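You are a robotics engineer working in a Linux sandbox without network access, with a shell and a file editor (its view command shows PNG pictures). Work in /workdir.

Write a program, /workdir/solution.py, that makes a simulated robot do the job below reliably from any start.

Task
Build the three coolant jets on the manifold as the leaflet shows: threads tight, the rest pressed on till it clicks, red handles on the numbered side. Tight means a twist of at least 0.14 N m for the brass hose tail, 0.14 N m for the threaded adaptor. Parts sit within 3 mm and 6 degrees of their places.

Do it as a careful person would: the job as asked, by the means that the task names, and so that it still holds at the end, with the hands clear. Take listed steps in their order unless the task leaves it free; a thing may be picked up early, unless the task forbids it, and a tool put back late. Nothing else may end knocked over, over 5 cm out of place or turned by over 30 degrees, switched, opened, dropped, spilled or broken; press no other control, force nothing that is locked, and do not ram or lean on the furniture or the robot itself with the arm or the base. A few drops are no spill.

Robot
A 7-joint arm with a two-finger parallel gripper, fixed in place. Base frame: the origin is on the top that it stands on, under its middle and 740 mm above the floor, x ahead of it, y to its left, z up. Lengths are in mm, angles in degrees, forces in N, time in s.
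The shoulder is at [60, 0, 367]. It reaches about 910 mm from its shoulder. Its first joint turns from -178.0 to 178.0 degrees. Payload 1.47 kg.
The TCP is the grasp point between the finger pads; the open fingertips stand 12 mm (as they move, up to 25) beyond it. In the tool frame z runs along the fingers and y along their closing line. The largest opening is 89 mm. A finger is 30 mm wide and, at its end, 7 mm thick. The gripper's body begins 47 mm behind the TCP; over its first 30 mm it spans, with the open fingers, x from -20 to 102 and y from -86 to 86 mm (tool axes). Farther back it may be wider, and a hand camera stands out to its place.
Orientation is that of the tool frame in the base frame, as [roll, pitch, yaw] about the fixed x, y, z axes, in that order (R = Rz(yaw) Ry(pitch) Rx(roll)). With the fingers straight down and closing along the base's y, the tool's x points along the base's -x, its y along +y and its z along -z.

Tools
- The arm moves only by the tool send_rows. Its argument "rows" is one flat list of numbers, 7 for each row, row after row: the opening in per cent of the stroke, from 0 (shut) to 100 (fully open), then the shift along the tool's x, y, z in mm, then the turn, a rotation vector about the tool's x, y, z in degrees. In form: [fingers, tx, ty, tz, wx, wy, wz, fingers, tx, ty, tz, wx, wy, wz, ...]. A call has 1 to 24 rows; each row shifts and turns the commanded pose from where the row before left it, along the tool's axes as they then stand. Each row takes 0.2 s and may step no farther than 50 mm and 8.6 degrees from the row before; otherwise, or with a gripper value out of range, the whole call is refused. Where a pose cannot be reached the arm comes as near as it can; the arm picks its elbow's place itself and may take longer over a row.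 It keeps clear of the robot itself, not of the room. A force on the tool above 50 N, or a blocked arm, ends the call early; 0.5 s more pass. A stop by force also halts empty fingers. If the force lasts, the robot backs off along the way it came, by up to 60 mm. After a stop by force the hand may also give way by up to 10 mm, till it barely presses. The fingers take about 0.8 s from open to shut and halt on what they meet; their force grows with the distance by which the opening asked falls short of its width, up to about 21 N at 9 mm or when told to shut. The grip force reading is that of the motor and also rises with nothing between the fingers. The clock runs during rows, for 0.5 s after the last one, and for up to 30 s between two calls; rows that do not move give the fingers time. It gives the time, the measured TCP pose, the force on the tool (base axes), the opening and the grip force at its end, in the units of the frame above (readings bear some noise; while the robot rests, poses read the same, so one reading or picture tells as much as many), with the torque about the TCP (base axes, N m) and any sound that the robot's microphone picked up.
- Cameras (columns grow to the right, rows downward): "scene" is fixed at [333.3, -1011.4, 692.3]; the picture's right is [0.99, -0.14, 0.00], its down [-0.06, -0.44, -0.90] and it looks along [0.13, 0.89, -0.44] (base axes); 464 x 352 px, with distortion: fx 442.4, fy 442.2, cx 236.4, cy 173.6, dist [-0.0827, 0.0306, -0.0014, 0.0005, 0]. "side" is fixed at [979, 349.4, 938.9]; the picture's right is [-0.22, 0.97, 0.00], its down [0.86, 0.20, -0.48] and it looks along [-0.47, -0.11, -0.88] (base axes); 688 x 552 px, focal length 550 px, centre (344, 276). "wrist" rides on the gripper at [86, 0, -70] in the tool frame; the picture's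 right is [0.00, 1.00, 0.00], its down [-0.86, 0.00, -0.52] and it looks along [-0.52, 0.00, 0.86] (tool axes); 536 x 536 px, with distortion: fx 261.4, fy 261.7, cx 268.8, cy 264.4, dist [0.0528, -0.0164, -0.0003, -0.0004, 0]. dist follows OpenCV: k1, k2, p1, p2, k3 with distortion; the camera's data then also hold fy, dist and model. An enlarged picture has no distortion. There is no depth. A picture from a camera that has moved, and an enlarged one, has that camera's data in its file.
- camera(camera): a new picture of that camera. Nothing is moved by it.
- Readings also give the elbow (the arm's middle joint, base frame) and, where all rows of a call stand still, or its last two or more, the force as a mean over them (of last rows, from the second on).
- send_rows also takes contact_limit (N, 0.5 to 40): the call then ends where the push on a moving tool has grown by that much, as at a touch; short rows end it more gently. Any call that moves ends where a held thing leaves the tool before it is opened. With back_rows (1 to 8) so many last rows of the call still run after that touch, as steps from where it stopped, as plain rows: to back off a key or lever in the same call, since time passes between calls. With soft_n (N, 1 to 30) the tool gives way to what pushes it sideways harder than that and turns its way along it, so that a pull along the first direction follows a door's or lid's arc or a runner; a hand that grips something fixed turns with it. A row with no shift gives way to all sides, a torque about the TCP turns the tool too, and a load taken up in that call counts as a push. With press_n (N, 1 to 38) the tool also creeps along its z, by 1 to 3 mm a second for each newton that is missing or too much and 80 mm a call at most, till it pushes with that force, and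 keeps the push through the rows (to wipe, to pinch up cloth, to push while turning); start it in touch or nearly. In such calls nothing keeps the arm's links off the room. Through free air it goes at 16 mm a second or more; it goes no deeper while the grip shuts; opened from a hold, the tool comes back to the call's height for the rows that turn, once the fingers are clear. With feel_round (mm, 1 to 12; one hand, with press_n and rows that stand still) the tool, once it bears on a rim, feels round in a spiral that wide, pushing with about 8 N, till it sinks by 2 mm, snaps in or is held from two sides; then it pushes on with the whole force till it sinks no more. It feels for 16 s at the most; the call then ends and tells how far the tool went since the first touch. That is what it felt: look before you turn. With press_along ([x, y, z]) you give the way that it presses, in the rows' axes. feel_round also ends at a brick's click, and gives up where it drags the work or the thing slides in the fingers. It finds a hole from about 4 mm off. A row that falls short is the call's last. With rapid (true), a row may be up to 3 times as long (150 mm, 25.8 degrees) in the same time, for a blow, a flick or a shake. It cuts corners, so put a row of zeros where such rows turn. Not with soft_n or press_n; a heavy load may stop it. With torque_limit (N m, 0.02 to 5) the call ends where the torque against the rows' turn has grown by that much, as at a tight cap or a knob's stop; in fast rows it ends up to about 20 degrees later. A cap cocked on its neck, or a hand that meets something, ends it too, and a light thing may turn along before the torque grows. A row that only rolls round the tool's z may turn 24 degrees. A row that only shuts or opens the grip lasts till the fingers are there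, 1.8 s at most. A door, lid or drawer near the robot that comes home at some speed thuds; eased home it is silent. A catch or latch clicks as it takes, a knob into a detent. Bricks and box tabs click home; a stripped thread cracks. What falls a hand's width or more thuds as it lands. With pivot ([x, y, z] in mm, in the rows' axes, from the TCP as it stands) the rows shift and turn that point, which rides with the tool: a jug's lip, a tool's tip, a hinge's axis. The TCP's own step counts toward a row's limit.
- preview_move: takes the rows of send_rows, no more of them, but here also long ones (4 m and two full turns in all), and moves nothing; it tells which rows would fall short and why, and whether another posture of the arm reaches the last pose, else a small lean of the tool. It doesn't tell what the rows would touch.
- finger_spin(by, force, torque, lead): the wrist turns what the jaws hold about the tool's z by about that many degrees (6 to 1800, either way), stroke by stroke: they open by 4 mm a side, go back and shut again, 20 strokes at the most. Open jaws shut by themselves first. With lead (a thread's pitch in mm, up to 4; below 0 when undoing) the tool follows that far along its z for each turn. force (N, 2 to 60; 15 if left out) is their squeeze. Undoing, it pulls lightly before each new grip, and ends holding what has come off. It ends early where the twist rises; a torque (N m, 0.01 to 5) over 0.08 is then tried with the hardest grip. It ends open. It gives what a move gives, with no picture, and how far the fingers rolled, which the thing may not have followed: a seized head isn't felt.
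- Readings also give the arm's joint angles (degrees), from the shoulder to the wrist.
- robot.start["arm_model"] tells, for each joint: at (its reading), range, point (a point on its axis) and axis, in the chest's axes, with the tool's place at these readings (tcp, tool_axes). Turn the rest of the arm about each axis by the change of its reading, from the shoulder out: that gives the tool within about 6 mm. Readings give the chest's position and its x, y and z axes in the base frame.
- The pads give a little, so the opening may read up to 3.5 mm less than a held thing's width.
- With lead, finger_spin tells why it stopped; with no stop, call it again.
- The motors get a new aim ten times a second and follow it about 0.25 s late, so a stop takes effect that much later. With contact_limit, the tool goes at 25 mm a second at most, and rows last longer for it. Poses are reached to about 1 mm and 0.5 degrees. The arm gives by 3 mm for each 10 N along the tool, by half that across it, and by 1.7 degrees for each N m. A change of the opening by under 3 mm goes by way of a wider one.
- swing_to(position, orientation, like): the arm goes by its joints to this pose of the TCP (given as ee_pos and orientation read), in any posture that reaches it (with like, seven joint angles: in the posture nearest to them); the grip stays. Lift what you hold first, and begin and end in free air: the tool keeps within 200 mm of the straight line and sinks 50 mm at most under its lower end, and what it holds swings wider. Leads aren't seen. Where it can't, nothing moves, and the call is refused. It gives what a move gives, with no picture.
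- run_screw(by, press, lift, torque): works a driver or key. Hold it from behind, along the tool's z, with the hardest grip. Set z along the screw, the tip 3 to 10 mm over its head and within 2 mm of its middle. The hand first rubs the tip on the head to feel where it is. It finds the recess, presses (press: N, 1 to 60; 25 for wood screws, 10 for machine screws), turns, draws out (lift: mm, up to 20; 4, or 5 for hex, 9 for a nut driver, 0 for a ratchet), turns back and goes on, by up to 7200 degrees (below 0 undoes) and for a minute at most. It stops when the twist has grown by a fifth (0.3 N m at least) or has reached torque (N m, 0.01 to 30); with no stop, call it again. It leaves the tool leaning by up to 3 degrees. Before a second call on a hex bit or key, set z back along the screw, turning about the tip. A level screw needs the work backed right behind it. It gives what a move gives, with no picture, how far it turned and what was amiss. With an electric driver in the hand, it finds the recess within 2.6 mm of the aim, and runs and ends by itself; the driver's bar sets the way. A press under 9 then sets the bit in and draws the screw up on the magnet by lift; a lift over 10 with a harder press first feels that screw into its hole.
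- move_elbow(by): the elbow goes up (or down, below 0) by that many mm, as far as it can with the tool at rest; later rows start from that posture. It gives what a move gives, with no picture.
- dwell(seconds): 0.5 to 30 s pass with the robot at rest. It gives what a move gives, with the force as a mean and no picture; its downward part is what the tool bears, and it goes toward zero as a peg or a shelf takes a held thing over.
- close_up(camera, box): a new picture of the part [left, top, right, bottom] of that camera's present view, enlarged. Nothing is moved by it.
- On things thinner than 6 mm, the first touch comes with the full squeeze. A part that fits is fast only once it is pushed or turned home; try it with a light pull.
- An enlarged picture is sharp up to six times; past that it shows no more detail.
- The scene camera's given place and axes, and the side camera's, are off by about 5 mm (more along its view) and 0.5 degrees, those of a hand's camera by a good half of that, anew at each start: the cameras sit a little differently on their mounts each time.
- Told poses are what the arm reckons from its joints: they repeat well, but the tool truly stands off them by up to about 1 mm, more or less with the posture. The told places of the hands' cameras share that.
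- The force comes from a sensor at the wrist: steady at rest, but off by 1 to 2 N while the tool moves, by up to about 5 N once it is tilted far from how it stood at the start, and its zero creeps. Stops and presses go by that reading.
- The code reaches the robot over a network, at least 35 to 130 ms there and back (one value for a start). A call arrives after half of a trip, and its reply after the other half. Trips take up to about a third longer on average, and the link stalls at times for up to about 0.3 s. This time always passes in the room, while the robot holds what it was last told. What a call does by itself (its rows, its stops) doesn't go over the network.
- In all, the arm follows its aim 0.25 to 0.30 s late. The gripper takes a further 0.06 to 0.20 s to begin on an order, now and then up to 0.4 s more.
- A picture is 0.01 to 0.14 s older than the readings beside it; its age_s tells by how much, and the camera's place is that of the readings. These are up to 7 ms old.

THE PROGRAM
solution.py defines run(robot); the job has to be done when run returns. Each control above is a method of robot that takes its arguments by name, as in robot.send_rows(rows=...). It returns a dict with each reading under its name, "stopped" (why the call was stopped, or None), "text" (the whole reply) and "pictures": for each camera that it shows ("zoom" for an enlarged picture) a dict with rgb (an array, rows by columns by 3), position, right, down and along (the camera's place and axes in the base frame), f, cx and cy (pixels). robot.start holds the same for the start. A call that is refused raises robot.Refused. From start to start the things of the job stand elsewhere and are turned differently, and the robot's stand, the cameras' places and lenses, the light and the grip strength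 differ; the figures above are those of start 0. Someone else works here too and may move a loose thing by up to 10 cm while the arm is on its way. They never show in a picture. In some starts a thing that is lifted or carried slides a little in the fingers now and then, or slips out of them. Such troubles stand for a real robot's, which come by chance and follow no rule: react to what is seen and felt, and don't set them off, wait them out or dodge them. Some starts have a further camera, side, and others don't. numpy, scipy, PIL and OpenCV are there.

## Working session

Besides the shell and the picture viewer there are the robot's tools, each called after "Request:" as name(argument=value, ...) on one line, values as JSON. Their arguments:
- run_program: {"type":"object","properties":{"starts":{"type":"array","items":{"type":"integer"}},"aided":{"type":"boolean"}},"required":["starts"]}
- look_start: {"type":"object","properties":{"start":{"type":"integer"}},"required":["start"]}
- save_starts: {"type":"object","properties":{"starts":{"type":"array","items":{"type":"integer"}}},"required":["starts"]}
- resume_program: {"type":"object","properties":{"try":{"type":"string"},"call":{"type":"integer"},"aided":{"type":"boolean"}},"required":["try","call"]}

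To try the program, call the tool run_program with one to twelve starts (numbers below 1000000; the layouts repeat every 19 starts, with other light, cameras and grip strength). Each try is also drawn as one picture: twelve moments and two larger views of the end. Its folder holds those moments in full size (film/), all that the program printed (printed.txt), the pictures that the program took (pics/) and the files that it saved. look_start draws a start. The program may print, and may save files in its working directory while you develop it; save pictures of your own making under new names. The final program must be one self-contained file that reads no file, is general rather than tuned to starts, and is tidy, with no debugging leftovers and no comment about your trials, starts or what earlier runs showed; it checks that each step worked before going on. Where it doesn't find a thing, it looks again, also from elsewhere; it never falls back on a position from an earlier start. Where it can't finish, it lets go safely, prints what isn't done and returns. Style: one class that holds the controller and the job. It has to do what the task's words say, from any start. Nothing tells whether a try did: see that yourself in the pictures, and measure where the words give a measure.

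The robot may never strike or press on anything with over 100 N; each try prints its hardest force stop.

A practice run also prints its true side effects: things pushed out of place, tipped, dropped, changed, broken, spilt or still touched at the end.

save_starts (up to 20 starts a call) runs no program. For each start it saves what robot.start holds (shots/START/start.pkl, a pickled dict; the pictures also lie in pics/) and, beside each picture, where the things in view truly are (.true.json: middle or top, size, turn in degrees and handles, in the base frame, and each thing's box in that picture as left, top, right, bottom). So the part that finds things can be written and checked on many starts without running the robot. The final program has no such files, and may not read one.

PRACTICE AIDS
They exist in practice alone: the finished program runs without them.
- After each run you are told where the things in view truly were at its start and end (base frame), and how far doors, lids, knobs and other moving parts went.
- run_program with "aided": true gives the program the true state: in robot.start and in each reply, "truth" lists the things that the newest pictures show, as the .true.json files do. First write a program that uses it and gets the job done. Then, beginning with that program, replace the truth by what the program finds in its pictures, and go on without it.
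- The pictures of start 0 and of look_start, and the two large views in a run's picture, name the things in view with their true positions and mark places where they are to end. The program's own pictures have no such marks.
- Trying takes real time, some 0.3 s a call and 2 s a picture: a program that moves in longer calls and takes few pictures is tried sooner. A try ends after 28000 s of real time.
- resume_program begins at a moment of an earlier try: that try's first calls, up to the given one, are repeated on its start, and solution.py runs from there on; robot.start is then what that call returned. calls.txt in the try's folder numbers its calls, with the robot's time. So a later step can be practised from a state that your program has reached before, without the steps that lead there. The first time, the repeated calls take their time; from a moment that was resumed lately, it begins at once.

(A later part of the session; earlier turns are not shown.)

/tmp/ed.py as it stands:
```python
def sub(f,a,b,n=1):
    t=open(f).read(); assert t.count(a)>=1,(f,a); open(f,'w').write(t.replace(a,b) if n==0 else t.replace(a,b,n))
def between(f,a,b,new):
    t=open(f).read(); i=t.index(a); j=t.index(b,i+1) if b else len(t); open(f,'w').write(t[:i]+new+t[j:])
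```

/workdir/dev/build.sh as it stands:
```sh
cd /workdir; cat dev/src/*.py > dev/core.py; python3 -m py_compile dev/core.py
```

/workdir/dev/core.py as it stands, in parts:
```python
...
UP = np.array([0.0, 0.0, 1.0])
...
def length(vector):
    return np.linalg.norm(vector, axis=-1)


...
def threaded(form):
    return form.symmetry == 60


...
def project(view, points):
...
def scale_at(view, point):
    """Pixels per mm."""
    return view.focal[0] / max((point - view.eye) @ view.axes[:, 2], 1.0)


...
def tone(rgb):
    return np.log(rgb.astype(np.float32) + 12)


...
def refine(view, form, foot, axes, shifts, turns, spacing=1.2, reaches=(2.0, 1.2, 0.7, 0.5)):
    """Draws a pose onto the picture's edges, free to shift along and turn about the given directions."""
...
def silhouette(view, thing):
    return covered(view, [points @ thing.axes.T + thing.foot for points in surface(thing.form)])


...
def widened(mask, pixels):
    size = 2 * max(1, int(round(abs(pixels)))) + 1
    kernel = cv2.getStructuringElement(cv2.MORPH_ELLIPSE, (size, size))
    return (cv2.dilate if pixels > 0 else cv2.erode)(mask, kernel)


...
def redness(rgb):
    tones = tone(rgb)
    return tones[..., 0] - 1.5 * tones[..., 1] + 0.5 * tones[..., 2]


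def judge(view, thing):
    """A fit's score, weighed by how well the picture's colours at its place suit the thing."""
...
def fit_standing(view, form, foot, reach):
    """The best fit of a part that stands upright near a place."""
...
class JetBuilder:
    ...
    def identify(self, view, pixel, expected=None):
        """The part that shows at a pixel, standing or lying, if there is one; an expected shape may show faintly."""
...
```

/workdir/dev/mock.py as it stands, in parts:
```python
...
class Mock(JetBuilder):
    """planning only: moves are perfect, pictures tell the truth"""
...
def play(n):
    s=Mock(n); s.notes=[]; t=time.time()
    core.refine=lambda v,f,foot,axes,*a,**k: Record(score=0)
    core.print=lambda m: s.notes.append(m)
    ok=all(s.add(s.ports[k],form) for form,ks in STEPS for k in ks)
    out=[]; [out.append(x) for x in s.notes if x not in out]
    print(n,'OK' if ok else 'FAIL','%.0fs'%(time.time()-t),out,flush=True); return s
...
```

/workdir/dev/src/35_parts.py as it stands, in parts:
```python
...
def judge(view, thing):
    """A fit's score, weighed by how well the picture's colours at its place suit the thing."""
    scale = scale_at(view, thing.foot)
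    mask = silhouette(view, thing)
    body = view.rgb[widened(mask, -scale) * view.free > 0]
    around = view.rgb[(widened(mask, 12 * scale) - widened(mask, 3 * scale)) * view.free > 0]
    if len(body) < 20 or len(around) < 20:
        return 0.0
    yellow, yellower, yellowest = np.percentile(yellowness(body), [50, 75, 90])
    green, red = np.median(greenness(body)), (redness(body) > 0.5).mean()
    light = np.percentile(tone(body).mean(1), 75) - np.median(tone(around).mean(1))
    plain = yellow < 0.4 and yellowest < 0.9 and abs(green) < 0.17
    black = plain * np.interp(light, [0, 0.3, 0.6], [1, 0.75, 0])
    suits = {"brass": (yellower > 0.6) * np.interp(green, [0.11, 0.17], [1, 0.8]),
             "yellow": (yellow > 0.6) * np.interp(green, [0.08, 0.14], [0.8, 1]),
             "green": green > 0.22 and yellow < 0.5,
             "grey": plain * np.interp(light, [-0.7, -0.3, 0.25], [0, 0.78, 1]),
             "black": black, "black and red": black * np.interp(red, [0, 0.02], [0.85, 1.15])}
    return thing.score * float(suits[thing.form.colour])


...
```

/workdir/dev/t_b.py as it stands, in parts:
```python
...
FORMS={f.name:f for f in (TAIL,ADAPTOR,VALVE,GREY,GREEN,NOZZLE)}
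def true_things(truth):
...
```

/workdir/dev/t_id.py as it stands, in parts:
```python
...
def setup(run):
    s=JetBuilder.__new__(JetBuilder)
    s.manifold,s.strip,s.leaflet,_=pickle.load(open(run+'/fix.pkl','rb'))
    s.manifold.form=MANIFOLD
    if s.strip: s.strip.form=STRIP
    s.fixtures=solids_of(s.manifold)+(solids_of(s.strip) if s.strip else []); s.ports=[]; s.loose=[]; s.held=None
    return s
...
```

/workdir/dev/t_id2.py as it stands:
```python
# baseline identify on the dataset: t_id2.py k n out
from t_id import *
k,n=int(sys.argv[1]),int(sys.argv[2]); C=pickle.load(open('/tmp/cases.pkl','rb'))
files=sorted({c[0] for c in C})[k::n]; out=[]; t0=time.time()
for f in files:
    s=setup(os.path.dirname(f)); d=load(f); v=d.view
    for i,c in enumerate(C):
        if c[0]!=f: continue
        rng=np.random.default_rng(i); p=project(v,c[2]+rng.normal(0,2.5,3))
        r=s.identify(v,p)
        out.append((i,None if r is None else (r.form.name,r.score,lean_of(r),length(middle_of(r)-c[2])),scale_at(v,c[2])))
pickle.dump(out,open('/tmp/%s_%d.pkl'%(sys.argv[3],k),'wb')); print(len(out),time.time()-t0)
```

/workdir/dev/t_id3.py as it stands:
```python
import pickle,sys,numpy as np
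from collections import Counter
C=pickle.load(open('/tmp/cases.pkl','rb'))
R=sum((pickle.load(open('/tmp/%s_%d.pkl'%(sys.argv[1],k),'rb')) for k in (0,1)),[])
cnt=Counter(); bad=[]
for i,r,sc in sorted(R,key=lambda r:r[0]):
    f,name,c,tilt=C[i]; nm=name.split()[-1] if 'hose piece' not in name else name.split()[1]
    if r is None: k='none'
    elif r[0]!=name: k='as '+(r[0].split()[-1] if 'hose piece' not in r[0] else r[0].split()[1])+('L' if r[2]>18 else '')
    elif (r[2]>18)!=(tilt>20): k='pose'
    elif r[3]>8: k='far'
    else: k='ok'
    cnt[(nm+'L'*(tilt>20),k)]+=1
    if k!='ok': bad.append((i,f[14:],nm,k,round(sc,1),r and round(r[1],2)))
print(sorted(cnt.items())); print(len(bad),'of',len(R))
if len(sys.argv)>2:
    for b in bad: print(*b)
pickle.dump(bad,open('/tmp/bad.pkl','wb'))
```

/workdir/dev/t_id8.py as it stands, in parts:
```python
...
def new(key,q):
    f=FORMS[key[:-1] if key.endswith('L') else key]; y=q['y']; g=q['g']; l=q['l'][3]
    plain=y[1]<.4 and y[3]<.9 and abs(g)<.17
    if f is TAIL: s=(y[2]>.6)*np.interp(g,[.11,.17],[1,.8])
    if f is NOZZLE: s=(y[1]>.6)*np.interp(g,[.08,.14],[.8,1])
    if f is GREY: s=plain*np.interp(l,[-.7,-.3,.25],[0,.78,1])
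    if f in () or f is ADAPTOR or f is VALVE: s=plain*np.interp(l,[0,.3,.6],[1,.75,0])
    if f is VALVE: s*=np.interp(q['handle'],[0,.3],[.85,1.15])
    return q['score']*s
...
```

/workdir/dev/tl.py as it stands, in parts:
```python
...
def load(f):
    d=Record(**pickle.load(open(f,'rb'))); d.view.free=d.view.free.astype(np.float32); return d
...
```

```bash
cd /workdir/dev; cat > t_id11.py <<'EOF'
# judge on the check_top views and the close pick views
from t_id import *
sys.path.insert(0,'/tmp'); import core_old
k=int(sys.argv[1]); out={}
for run in sorted(glob.glob('/workdir/runs/046_*'))[k::2]:
    for f in sorted(glob.glob(run+'/v*.pkl')):
        d=load(f); v=d.view
        if d.half not in (40,60) or not d.truth: continue
        T=[t for t in d.truth if t['name'] in FORMS]
        if not T: continue
        t=min(T,key=lambda t:length(t['centre']-d.target))
        if length(t['centre']-d.target)>12 or t['tilt']>10: continue
        th=true_things([t])[0]; fit=fit_standing(v,th.form,th.foot,3)
        if d.half==40:
            for _ in range(2): fit=refine(v,th.form,fit.foot,fit.axes,np.eye(3),[UP] if threaded(th.form) else np.eye(3)[:2+bool(th.form.symmetry)])
        new=judge(v,fit); col=th.form.colour
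        th.form.colour={'brass':'yellow','black and red':'black'}.get(col,col); old=core_old.judge(v,fit); th.form.colour=col
        out.setdefault((d.half,th.form.name),[]).append((fit.score,old,new))
pickle.dump(out,open('/tmp/top%d.pkl'%k,'wb'))
EOF
export OMP_NUM_THREADS=1 OPENBLAS_NUM_THREADS=1; (python t_id11.py 0 & python t_id11.py 1 & wait); python -c "
import pickle,numpy as np
A,B=[pickle.load(open('/tmp/top%d.pkl'%k,'rb')) for k in (0,1)]
for k in sorted(A):
    a=np.array(A[k]+B.get(k,[])); print(k,len(a),'min/5%/50% raw,old,new',np.percentile(a,[0,5,50],axis=0).T.round(2).tolist())
"; sed -n 1,200p mock.py | tail -45
```

```text
(40, 'brass hose tail') 24 min/5%/50% raw,old,new [[0.85, 0.85, 0.89], [0.85, 0.85, 0.89], [0.85, 0.85, 0.89]]
(40, 'coolant valve') 36 min/5%/50% raw,old,new [[0.76, 0.76, 0.79], [0.76, 0.76, 0.79], [0.87, 0.87, 0.91]]
(40, 'long grey hose piece') 35 min/5%/50% raw,old,new [[0.71, 0.72, 0.79], [0.71, 0.72, 0.79], [0.63, 0.65, 0.75]]
(40, 'short green hose piece') 33 min/5%/50% raw,old,new [[0.87, 0.88, 0.91], [0.87, 0.88, 0.91], [0.87, 0.88, 0.91]]
(40, 'threaded adaptor') 73 min/5%/50% raw,old,new [[0.72, 0.75, 0.83], [0.72, 0.75, 0.83], [0.72, 0.75, 0.83]]
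(40, 'yellow nozzle') 33 min/5%/50% raw,old,new [[0.91, 0.91, 0.94], [0.91, 0.91, 0.94], [0.91, 0.91, 0.94]]
(60, 'brass hose tail') 15 min/5%/50% raw,old,new [[0.8, 0.81, 0.87], [0.8, 0.81, 0.87], [0.8, 0.81, 0.87]]
(60, 'coolant valve') 54 min/5%/50% raw,old,new [[0.62, 0.69, 0.78], [0.62, 0.69, 0.78], [0.52, 0.64, 0.89]]
(60, 'long grey hose piece') 47 min/5%/50% raw,old,new [[0.67, 0.72, 0.78], [0.67, 0.72, 0.78], [0.67, 0.72, 0.78]]
(60, 'short green hose piece') 41 min/5%/50% raw,old,new [[0.66, 0.74, 0.86], [0.66, 0.74, 0.86], [0.66, 0.74, 0.86]]
(60, 'threaded adaptor') 46 min/5%/50% raw,old,new [[0.69, 0.72, 0.82], [0.69, 0.72, 0.82], [0.63, 0.7, 0.82]]
(60, 'yellow nozzle') 43 min/5%/50% raw,old,new [[0.86, 0.88, 0.94], [0.86, 0.88, 0.94], [0.86, 0.88, 0.94]]
    def move(s,*poses,step=45,**k):
        poses=np.array([s.pose,*poses])
        poses[1:,3]-=360*round((poses[1,3]-poses[0,3])/360)
        d=in_steps(poses,25,7); tr=follow(s.model,s.joints,d,12,slack=4)
        if tr is None: return 'IK'
        s.put(d[-1],tr[-1])
    def set_gap(s,gap):
        s.state['finger_gap']=gap if gap or sys._getframe(1).f_code.co_name=='shove' else s.last.grip.width
    def approach(s,part,*a):
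        s.last=super().approach(part,*a); return s.last
    def pick(s,part):
        t=time.time(); super().pick(part); g=s.last
        if not s.held.direct or time.time()-t>2: s.notes.append('%s r%.0f gt%d t%d %.0fs'%(part.form.name[-7:],s.radius(part.foot),g.grip.tilt,g.pose[4],time.time()-t))
    def allowed(s,p): return True
    def snap(s,*a,**k): return Record(tcp=s.tcp,tool=s.axes)
    def notice(s,v): pass
    def masked(s,v): return v
    def check_held(s,v): return 1
    def search(s,n): pass
    def set_in(s,p): s.reach(p)
    def push(s,p,h): s.reach(np.r_[p,s.pose[3:]]); return True
    def secure(s,port): port.parts[-1].foot=s.seat(port,len(port.parts)-1); s.hover_above(port.parts[-1],0); return True
    def call(s,*a,**k): return {}
    def recover(s,*p): pass
def from_run(run,view):
    """a mock in the state that a run had at one of its views"""
    run='/workdir/runs/'+run; s=Mock(int(run.split('start')[1])%19); d=load(run+'/v%03d.pkl'%view)
    ck=max(c for c in glob.glob(run+'/ck*.pkl') if int(c.split('/ck')[1][:-4])<=d.call)
    class U(pickle.Unpickler):
        def persistent_load(_,k): return dict(FORMS,m=MANIFOLD,s=STRIP,l=LEAFLET).get(k)
    old=U(open(ck,'rb')).load()
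    for k in ('manifold','strip','leaflet','fixtures','bounds','bench','ports'): setattr(s,k,old[k])
    for p in d.loose+sum(d.built,[]): p.form=FORMS[p.form]
    s.loose=d.loose
    for port,parts in zip(s.ports,d.built): port.parts=parts
    s.take_posture(s.bearing(s.manifold.foot)); return s,d
def play(n):
    s=Mock(n); s.notes=[]; t=time.time()
    core.refine=lambda v,f,foot,axes,*a,**k: Record(score=0)
    core.print=lambda m: s.notes.append(m)
    ok=all(s.add(s.ports[k],form) for form,ks in STEPS for k in ks)
    out=[]; [out.append(x) for x in s.notes if x not in out]
    print(n,'OK' if ok else 'FAIL','%.0fs'%(time.time()-t),out,flush=True); return s
if __name__=='__main__':
    for n in (map(int,sys.argv[1:]) if sys.argv[1:] else range(19)): play(n)
```

```bash
cd /workdir/dev; cat > t_id12.py <<'EOF'
from t_id import *
k=int(sys.argv[1]); ims=[]
for run in sorted(glob.glob('/workdir/runs/046_*')+glob.glob('/workdir/runs/037_*')+glob.glob('/workdir/runs/032_*'))[k::2]:
    if not os.path.exists(run+'/fix.pkl'): continue
    s=setup(run)
    for f in sorted(glob.glob(run+'/v*.pkl')):
        d=load(f); v=d.view
        if d.half!=60 or not d.truth: continue
        T=[t for t in d.truth if t['name'] in FORMS]
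        if not T: continue
        t=min(T,key=lambda t:length(t['centre']-d.target))
        if length(t['centre']-d.target)>12 or t['tilt']>10 or FORMS[t['name']].colour in('green','yellow','brass'): continue
        th=true_things([t])[0]; fit=fit_standing(v,th.form,th.foot,3); new=judge(v,fit)
        if new<0.68:
            scale=scale_at(v,fit.foot); mask=silhouette(v,fit); body=v.rgb[widened(mask,-scale)*v.free>0]; around=v.rgb[(widened(mask,12*scale)-widened(mask,3*scale))*v.free>0]
            r=s.identify(v,project(v,th.c),th.form)
            print(f[14:],t['name'],'raw %.2f new %.2f'%(fit.score,new),'light',np.percentile(tone(body).mean(1),[25,50,75])-np.median(tone(around).mean(1)),'red %.3f'%(redness(body)>.5).mean(),'->',r and (r.form.name,round(r.score,2)),flush=True)
EOF
export OMP_NUM_THREADS=1 OPENBLAS_NUM_THREADS=1; (python t_id12.py 0 & python t_id12.py 1 & wait)
```

```text
032_start113/v042.pkl coolant valve raw 0.69 new 0.59 light [-1.56 -1.36 -1.03] red 0.000 -> ('coolant valve', 0.59)
032_start119/v040.pkl coolant valve raw 0.68 new 0.58 light [-0.66 -0.55 -0.35] red 0.000 -> ('coolant valve', 0.58)
032_start119/v042.pkl coolant valve raw 0.68 new 0.58 light [-0.66 -0.55 -0.34] red 0.000 -> ('coolant valve', 0.58)
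032_start126/v031.pkl coolant valve raw 0.70 new 0.63 light [-0.49 -0.41 -0.31] red 0.003 -> ('coolant valve', 0.63)
032_start127/v044.pkl long grey hose piece raw 0.73 new 0.68 light [-0.26 -0.07  0.08] red 0.000 -> ('long grey hose piece', 0.68)
037_start201/v045.pkl long grey hose piece raw 0.66 new 0.59 light [-0.52 -0.18 -0.01] red 0.000 -> ('long grey hose piece', 0.59)
037_start207/v035.pkl coolant valve raw 0.71 new 0.60 light [-0.62 -0.53 -0.26] red 0.000 -> ('coolant valve', 0.6)
037_start215/v038.pkl coolant valve raw 0.61 new 0.52 light [-0.57 -0.48 -0.22] red 0.000 -> ('coolant valve', 0.52)
046_start310/v044.pkl coolant valve raw 0.64 new 0.55 light [-0.55 -0.47 -0.24] red 0.000 -> ('coolant valve', 0.55)
046_start303/v040.pkl coolant valve raw 0.68 new 0.58 light [-1.27 -1.08 -0.81] red 0.000 -> ('coolant valve', 0.57)
046_start405/v042.pkl threaded adaptor raw 0.78 new 0.63 light [-0.93 -0.61  0.23] red 0.000 -> ('threaded adaptor', 0.63)
046_start405/v062.pkl coolant valve raw 0.62 new 0.52 light [-0.52 -0.36 -0.17] red 0.000 -> ('coolant valve', 0.52)
046_start404/v035.pkl coolant valve raw 0.76 new 0.68 light [-0.57 -0.46 -0.32] red 0.003 -> ('coolant valve', 0.68)
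046_start407/v070.pkl long grey hose piece raw 0.67 new 0.67 light [0.16 0.33 0.48] red 0.000 -> ('long grey hose piece', 0.67)
```

```bash
cd /workdir/dev; sed -i "s/l=q\['l'\]\[3\]/l=q['l'][2:4].mean()/; s/\[-.7,-.3,.25\],\[0,.78,1\]/[-.9,-.5,.1],[0,.78,1]/; s/\[0,.3,.6\],\[1,.75,0\]/[-.15,.15,.45],[1,.75,0]/; s/\[.85,1.15\]/[.93,1.2]/" t_id8.py; python t_id8.py | tail -7
cat > /tmp/e3.py <<'EOF'
import sys; sys.path.insert(0,'/tmp')
from ed import *
f='/workdir/dev/src/35_parts.py'
sub(f,'np.percentile(tone(body).mean(1), 75) -','np.percentile(tone(body).mean(1), [50, 75]).mean() -')
sub(f,'[0, 0.3, 0.6], [1, 0.75, 0]','[-0.15, 0.15, 0.45], [1, 0.75, 0]')
sub(f,'[-0.7, -0.3, 0.25]','[-0.9, -0.5, 0.1]')
sub(f,'[0.85, 1.15]','[0.93, 1.2]')
EOF
python /tmp/e3.py; sh build.sh; export OMP_NUM_THREADS=1 OPENBLAS_NUM_THREADS=1; (python t_id2.py 0 2 new & python t_id2.py 1 2 new & wait); python t_id3.py new v
```

```text
brass hose tailL [[0.03, 0.04, 0.06, 0.2, 0.3, 0.35, 0.38], [0.46, 0.48, 0.55, 0.68, 0.76, 0.78, 0.78]]
threaded adaptor [[-0.04, 0.04, 0.09, 0.2, 0.28, 0.32, 0.39], [0.49, 0.53, 0.59, 0.72, 0.82, 0.86, 0.88]]
yellow nozzle [[0.04, 0.17, 0.28, 0.37, 0.42, 0.47, 0.48], [0.77, 0.77, 0.83, 0.9, 0.96, 0.97, 0.97]]
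coolant valve [[0.05, 0.17, 0.2, 0.3, 0.41, 0.48, 0.5], [0.6, 0.71, 0.76, 0.88, 0.95, 0.98, 0.99]]
long grey hose piece [[0.12, 0.18, 0.29, 0.76, 0.86, 0.88, 0.89], [0.51, 0.59, 0.66, 0.8, 0.87, 0.88, 0.89]]
brass hose tail [[0.15, 0.17, 0.2, 0.29, 0.77, 0.84, 0.84], [0.66, 0.72, 0.74, 0.84, 0.89, 0.89, 0.9]]
4 [(1273, ' adaptor', 'se piece', -0.04, 0.72), (1423, ' adaptor', ' adaptor', 0.1, 0.49), (1424, ' adaptor', ' adaptor', 0.17, 0.49), (1678, 'se tailL', 'se tailL', 0.03, 0.46)]
864 243.56284475326538
908 266.9702603816986
[(('adaptor', 'as grey'), 1), (('adaptor', 'none'), 2), (('adaptor', 'ok'), 321), (('adaptorL', 'ok'), 1), (('green', 'ok'), 335), (('greenL', 'ok'), 2), (('grey', 'none'), 1), (('grey', 'ok'), 304), (('greyL', 'ok'), 2), (('nozzle', 'ok'), 378), (('tail', 'ok'), 83), (('tailL', 'none'), 1), (('tailL', 'ok'), 35), (('valve', 'none'), 4), (('valve', 'ok'), 301), (('valveL', 'ok'), 1)]
9 of 1772
32 031_start103/v013.pkl grey none 1.2 None
268 031_start108/v007.pkl valve none 1.5 None
841 032_start127/v007.pkl valve none 1.5 None
1176 037_start218/v019.pkl valve none 1.8 None
1273 046_start310/v012.pkl adaptor as grey 1.3 0.76
1423 046_start404/v008.pkl adaptor none 1.4 None
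1424 046_start404/v008.pkl adaptor none 1.2 None
1537 046_start406/v007.pkl valve none 1.2 None
1678 046_start407/v018.pkl tail none 2.3 None
```

```bash
cd /workdir/dev; export OMP_NUM_THREADS=1 OPENBLAS_NUM_THREADS=1; (python mock.py 0 2 4 6 8 10 12 14 16 18 & python mock.py 1 3 5 7 9 11 13 15 17 & wait) 2>&1 | cut -c1-260 | sort -n
```

```text
0 OK 11s ['adaptor r165 gt-24 t-24 0s', 'adaptor r786 gt24 t24 0s', 't valve r196 gt-24 t-24 2s', 'POSTURE', 'e piece r223 gt-12 t-12 1s', 'e piece r147 gt-24 t-24 2s', 'e piece r735 gt12 t12 0s', ' nozzle r747 gt12 t12 0s']
1 OK 9s ['adaptor r724 gt12 t12 0s', 'POSTURE', 't valve r202 gt-24 t-24 2s', 'Trying again, as the hand was stopped: IK.', ' nozzle r731 gt12 t12 0s']
2 OK 5s ['POSTURE', 't valve r192 gt-24 t-24 1s']
3 OK 4s ['t valve r243 gt12 t12 0s', 'POSTURE', ' nozzle r730 gt12 t12 0s', ' nozzle r758 gt12 t12 0s']
4 OK 16s ['se tail r217 gt-12 t-12 0s', 'adaptor r189 gt-12 t-12 0s', 'POSTURE', 'adaptor r175 gt-24 t-24 0s', 't valve r195 gt-24 t-24 8s', 'e piece r205 gt-12 t-12 1s']
5 OK 6s ['se tail r233 gt-12 t-12 0s', 't valve r202 gt-12 t-12 0s', 'POSTURE', 'e piece r733 gt12 t12 0s', 'e piece r815 gt34 t34 1s', ' nozzle r723 gt12 t12 0s']
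6 OK 9s ['POSTURE', 'adaptor r211 gt-12 t-12 0s', 't valve r165 gt-24 t-24 2s', 'e piece r213 gt-12 t-12 1s', 'e piece r221 gt-12 t-12 1s', 'e piece r814 gt34 t34 1s', ' nozzle r778 gt24 t24 1s']
7 OK 6s ['se tail r475 gt0 t0 0s', 'POSTURE', 'adaptor r760 gt12 t12 0s', 't valve r194 gt-12 t-12 0s', 'e piece r220 gt-12 t-12 1s', 'e piece r780 gt24 t24 1s', ' nozzle r748 gt12 t12 0s']
8 OK 9s ['se tail r603 gt90 t-7 0s', 'se tail r629 gt70 t-27 0s', 't valve r235 gt12 t12 0s', 'POSTURE', 'e piece r752 gt12 t12 0s', ' nozzle r747 gt12 t12 0s', ' nozzle r796 gt24 t24 1s']
9 OK 4s ['POSTURE', 'e piece r153 gt-24 t-24 1s']
10 OK 6s ['POSTURE', 'adaptor r728 gt12 t12 0s', 't valve r217 gt-12 t-12 0s', 'e piece r227 gt12 t12 0s', 'e piece r741 gt12 t12 0s', ' nozzle r787 gt24 t24 1s', ' nozzle r783 gt24 t24 1s']
11 OK 10s ['se tail r244 gt-12 t-12 1s', 'adaptor r759 gt12 t12 0s', 'POSTURE', 't valve r142 gt-24 t-24 3s', 'e piece r186 gt-24 t-24 1s', ' nozzle r818 gt34 t34 1s']
12 OK 13s ['POSTURE', 'adaptor r189 gt-24 t-24 0s', 't valve r227 gt12 t12 1s', 't valve r149 gt-24 t-24 3s', 't valve r245 gt12 t12 0s', 'e piece r168 gt-24 t-24 1s', 'e piece r166 gt-24 t-24 2s', 'e piece r765 gt24 t24 1s']
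13 OK 9s ['adaptor r226 gt-12 t-12 0s', 'POSTURE', 't valve r771 gt24 t24 1s', 'e piece r223 gt-12 t-12 1s', 'e piece r123 gt-34 t-34 1s', ' nozzle r177 gt-24 t-24 1s', ' nozzle r103 gt-34 t-34 1s']
14 OK 9s ['se tail r243 gt-12 t-12 0s', 't valve r230 gt-12 t-12 0s', 'POSTURE', 't valve r213 gt-12 t-12 4s', 'e piece r735 gt12 t12 0s', ' nozzle r722 gt12 t12 0s']
15 OK 7s ['POSTURE', 'adaptor r484 gt0 t0 0s', 't valve r239 gt12 t12 0s', 'e piece r167 gt-24 t-24 1s', ' nozzle r761 gt24 t24 1s', ' nozzle r813 gt34 t34 1s']
16 OK 6s ['POSTURE', 't valve r222 gt-12 t-12 0s', 'e piece r218 gt-12 t-12 1s', 'e piece r737 gt12 t12 0s', ' nozzle r779 gt24 t24 1s', ' nozzle r759 gt12 t12 1s']
17 OK 13s ['POSTURE', 't valve r174 gt-24 t-24 2s', 't valve r179 gt-24 t-24 4s', 'e piece r212 gt-12 t-12 1s', 'e piece r156 gt-24 t-24 1s', 'e piece r187 gt-24 t-24 1s', 'e piece r762 gt24 t24 1s', 'e piece r737 gt12 t12 0s']
18 OK 10s ['adaptor r830 gt34 t34 0s', 't valve r182 gt-24 t-24 2s', 'POSTURE', 't valve r206 gt-12 t-12 1s', 'e piece r141 gt-24 t-24 2s', 'e piece r812 gt34 t34 1s']
```

```bash
cd /workdir/dev; cat > /tmp/t1.py <<'EOF'
import sys; sys.path.insert(0,'/workdir/dev')
import mock,traceback
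from mock import *
om=Mock.move
def mv(s,*p,**k):
    r=om(s,*p,**k)
    if r: print([f.name for f in traceback.extract_stack()][-6:],s.pose,np.array(p),s.joints,s.held and s.held.form.name)
    return r
Mock.move=mv
play(1)
EOF
python /tmp/t1.py; sed -n 245,275p src/70_job.py; cat src/40_arm.py | sed -n 1,110p
```

```text
['add', 'fetch', 'pick', 'pick', 'reach', 'mv'] [ 230.9 -181.    40.8  326.    -0. ] [[ 230.9 -181.   102.8  -34.     0. ]] [ 103.   -18.5 -167.8  161.2  -80.3    3.9 -131.2] coolant valve
1 OK 8s ['adaptor r724 gt12 t12 0s', 'POSTURE', 't valve r202 gt-24 t-24 1s', 'Trying again, as the hand was stopped: IK.', ' nozzle r731 gt12 t12 0s']

    def landing(self, foot, yaw, without=()):
        """The pose that sets the held part on a place, the pose over it, and the open hand's room to its sides."""
        pose, shut = placing_pose(self.held, foot, yaw), self.hand_points(self.held.width, self.held)
        pose[2] += max(0.0, foot[2] + 1.2 - lowest(self.hand_points(self.held.width), pose))
        hover = hover_over(pose, shut)
        clouds = carried(self.hand_points(self.held.width + 16), np.linspace(hover, pose, 6))
        clouds[..., 2] = np.maximum(clouds[..., 2], foot[2] + 8.5)
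        return pose, hover, distances(clouds, self.obstacles(without)).min()

    # Building

    @staticmethod
    def seat(port, below):
        """Where the foot of a part ends up that goes on top of so many others."""
        if not below:
            return port.place - UP * THREAD_DEPTH
        under = port.parts[below - 1]
        return under.foot + under.axes[:, 2] * (under.form.height - SNAP_DEPTH)

    def in_the_way(self, port, form):
        """A loose part that the fingers could touch while they work at a port."""
        tips = self.seat(port, len(port.parts)) + UP * (form.grip + FINGERTIP)
        clouds = carried(self.hand_points(41), np.array([[*tips, yaw, 0] for yaw in range(0, 360, 20)]))
        return next((part for part in self.loose if distances(clouds, solids_of(part)).min() < 2.5), None)

    def fetch(self, port, form):
        """Ends with a part of this shape in a grip fit for mounting it; tells whether there was one."""
        for _ in range(8):
            if self.held and not (self.held.form is form and self.held.direct):
                self.put_down()

# The arm and what is in its way

def arm_frames(model, joints):
    """Joint points, joint axes, and the tool's place and axes, from the chest, at these angles."""
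    axes, shift = np.eye(3), np.zeros(3)
    points, lines = [], []
    for point, line, step in zip(model.points, model.axes, rotvec(model.axes * (joints - model.at)[:, None])):
        points.append(axes @ point + shift)
        lines.append(axes @ line)
        shift = shift + axes @ (point - step @ point)
        axes = axes @ step
    return np.array(points), np.array(lines), axes @ model.tcp + shift, axes @ model.tool


def arm_balls(model, joints):
    """The centres of balls that fill the arm from the elbow on; its brackets stand out along the joints' axes."""
    points, lines, _, _ = arm_frames(model, joints)
    forearm = np.array([(-70, -260, 0), (0, -260, 0), (0, -215, 0), (0, -170, 0), (0, -135, -28), (0, -90, -48),
                        (0, -45, -48), (0, 0, -50), (0, 0, -15), (0, 0, 22)])
    return np.vstack([points[3], points[3] - 70 * lines[3], points[5] + forearm @ lines[3:6]]) + model.chest


def arm_room(balls, solids):
    """The room between each set of the arm's balls and each solid, and the bench."""
    return np.c_[distances(balls, solids, ARM_RADIUS + 3 * ARM_ROOM), balls[..., 2].min(1) + 4] - ARM_RADIUS


def follow(model, joints, poses, rounds=8, slack=0.0):
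    """The joint angles along poses, by least joint motion; None if out of reach."""
    track, (low, high) = [], model.limits.T
    for place, axes in zip(poses[:, :3] - model.chest, tool_axes(poses)):
        for attempt in range(rounds + 1):
            points, lines, tcp, tool = arm_frames(model, joints)
            error = np.r_[(place - tcp) / 300, Rotation.from_matrix(axes @ tool.T).as_rotvec()]
            if length(error) < 0.004:
                break
            if attempt == rounds:
                return None
            jacobian = np.vstack([np.cross(lines, tcp - points).T / 300, lines.T])
            step = jacobian.T @ np.linalg.solve(jacobian @ jacobian.T + 4e-4 * np.eye(6), error)
            joints = joints + np.degrees(step / max(1.0, abs(step).max() / 0.4))
        if (joints < low - slack).any() or (joints > high + slack).any():
            return None
        track.append(joints)
    return track


def in_steps(poses, step=45.0, angle=8.0):
    """The poses after the first, with more between them so that no step is longer than given."""
    dense = []
    for start, end in zip(poses[:-1], poses[1:]):
        change = end - start
        count = int(np.ceil(max(length(change[:3]) / step, length(change[3:]) / angle, 1e-6)))
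        dense.extend(start + change * (k + 1) / count for k in range(count))
    return np.array(dense)


def hand_boxes(gap):
    """Boxes (low corner, high corner) in the tool frame that enclose the hand at this opening."""
    tip = FINGERTIP - 55 + np.sqrt(55 ** 2 - (gap / 2 - 8.2) ** 2) + 0.2
    boxes = [((-22, -52, -90), (30, 52, -47)), ((-36, -52, -150), (36, 52, -90)),
             ((-58, -19, -127), (-34, 19, -88)), ((70, -15, -108), (106, 15, -60)),
             ((30, -6, -130), (80, 6, -95)), ((-40, -40, -290), (40, 40, -150))]
    for side in (1, -1):
        for half, out, low, high in ((15, 7, -13, 0), (15, 14, -42, -13), (16, 24, -55, -42), (9, 50, -85, -55)):
            inner, outer = sorted((side * gap / 2, side * (gap / 2 + out)))
            boxes.append(((-half, inner, tip + low), (half, outer, tip + high)))
    return np.array(boxes, float)


def skin(boxes):
    """Points on the faces of boxes, the closer together the nearer a box is to the fingertips."""
    points = []
    for low, high in boxes:
        counts = np.ceil((high - low) / np.interp(high[2], [-150, -90, 0], [30, 14, 8])).astype(int) + 1
        grid = np.stack(np.meshgrid(*map(np.linspace, low, high, counts)), -1).reshape(-1, 3)
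        points.append(grid[(np.isclose(grid, low) | np.isclose(grid, high)).any(1)])
    return np.vstack(points)


def solid(centre, half, axes=np.eye(3), radius=0.0, owner=None):
    """A box, widened all round its z by a radius."""
    centre, half = np.array(centre, float), np.array(half, float)
    extent = abs(axes) @ (half + [radius, radius, 0])
    return Record(centre=centre, half=half, axes=axes, radius=radius, owner=owner,
                  low=centre - extent, high=centre + extent)


def solids_of(thing):
    """Solids that enclose a thing."""
    form, solids = thing.form, []
    if len(form.profile):
        half = form.height / 2
        solids.append(solid(thing.foot + thing.axes[:, 2] * half, (0, 0, half), thing.axes,
                            form.profile[:, 1].max(), thing))
    for corners, low, high in form.prisms:
        first, last = np.r_[corners.min(0), low], np.r_[corners.max(0), high]
        centre, half = thing.foot + thing.axes @ (first + last) / 2, (last - first) / 2
        if len(corners) == 4:
            solids.append(solid(centre, half, thing.axes, 0, thing))
        else:
            solids.append(solid(centre, half * UP, thing.axes, length(corners).max(), thing))
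    return solids


def corners_of(body):
    """Points whose hull is a solid, with more between its ends."""
    rim = level(np.arange(0, 360, 22.5))
    rim = rim * body.radius + np.sign(rim.round(3)) * body.half
```

```bash
cd /workdir; sh dev/build.sh; awk 'length>120' dev/core.py | wc -l; python -m pyflakes dev/core.py 2>&1 | head; cp dev/core.py solution.py; cp dev/core.py dev/pure_v3.py; python -c "import solution"
```

```text
0
python3.13: No module named pyflakes
```

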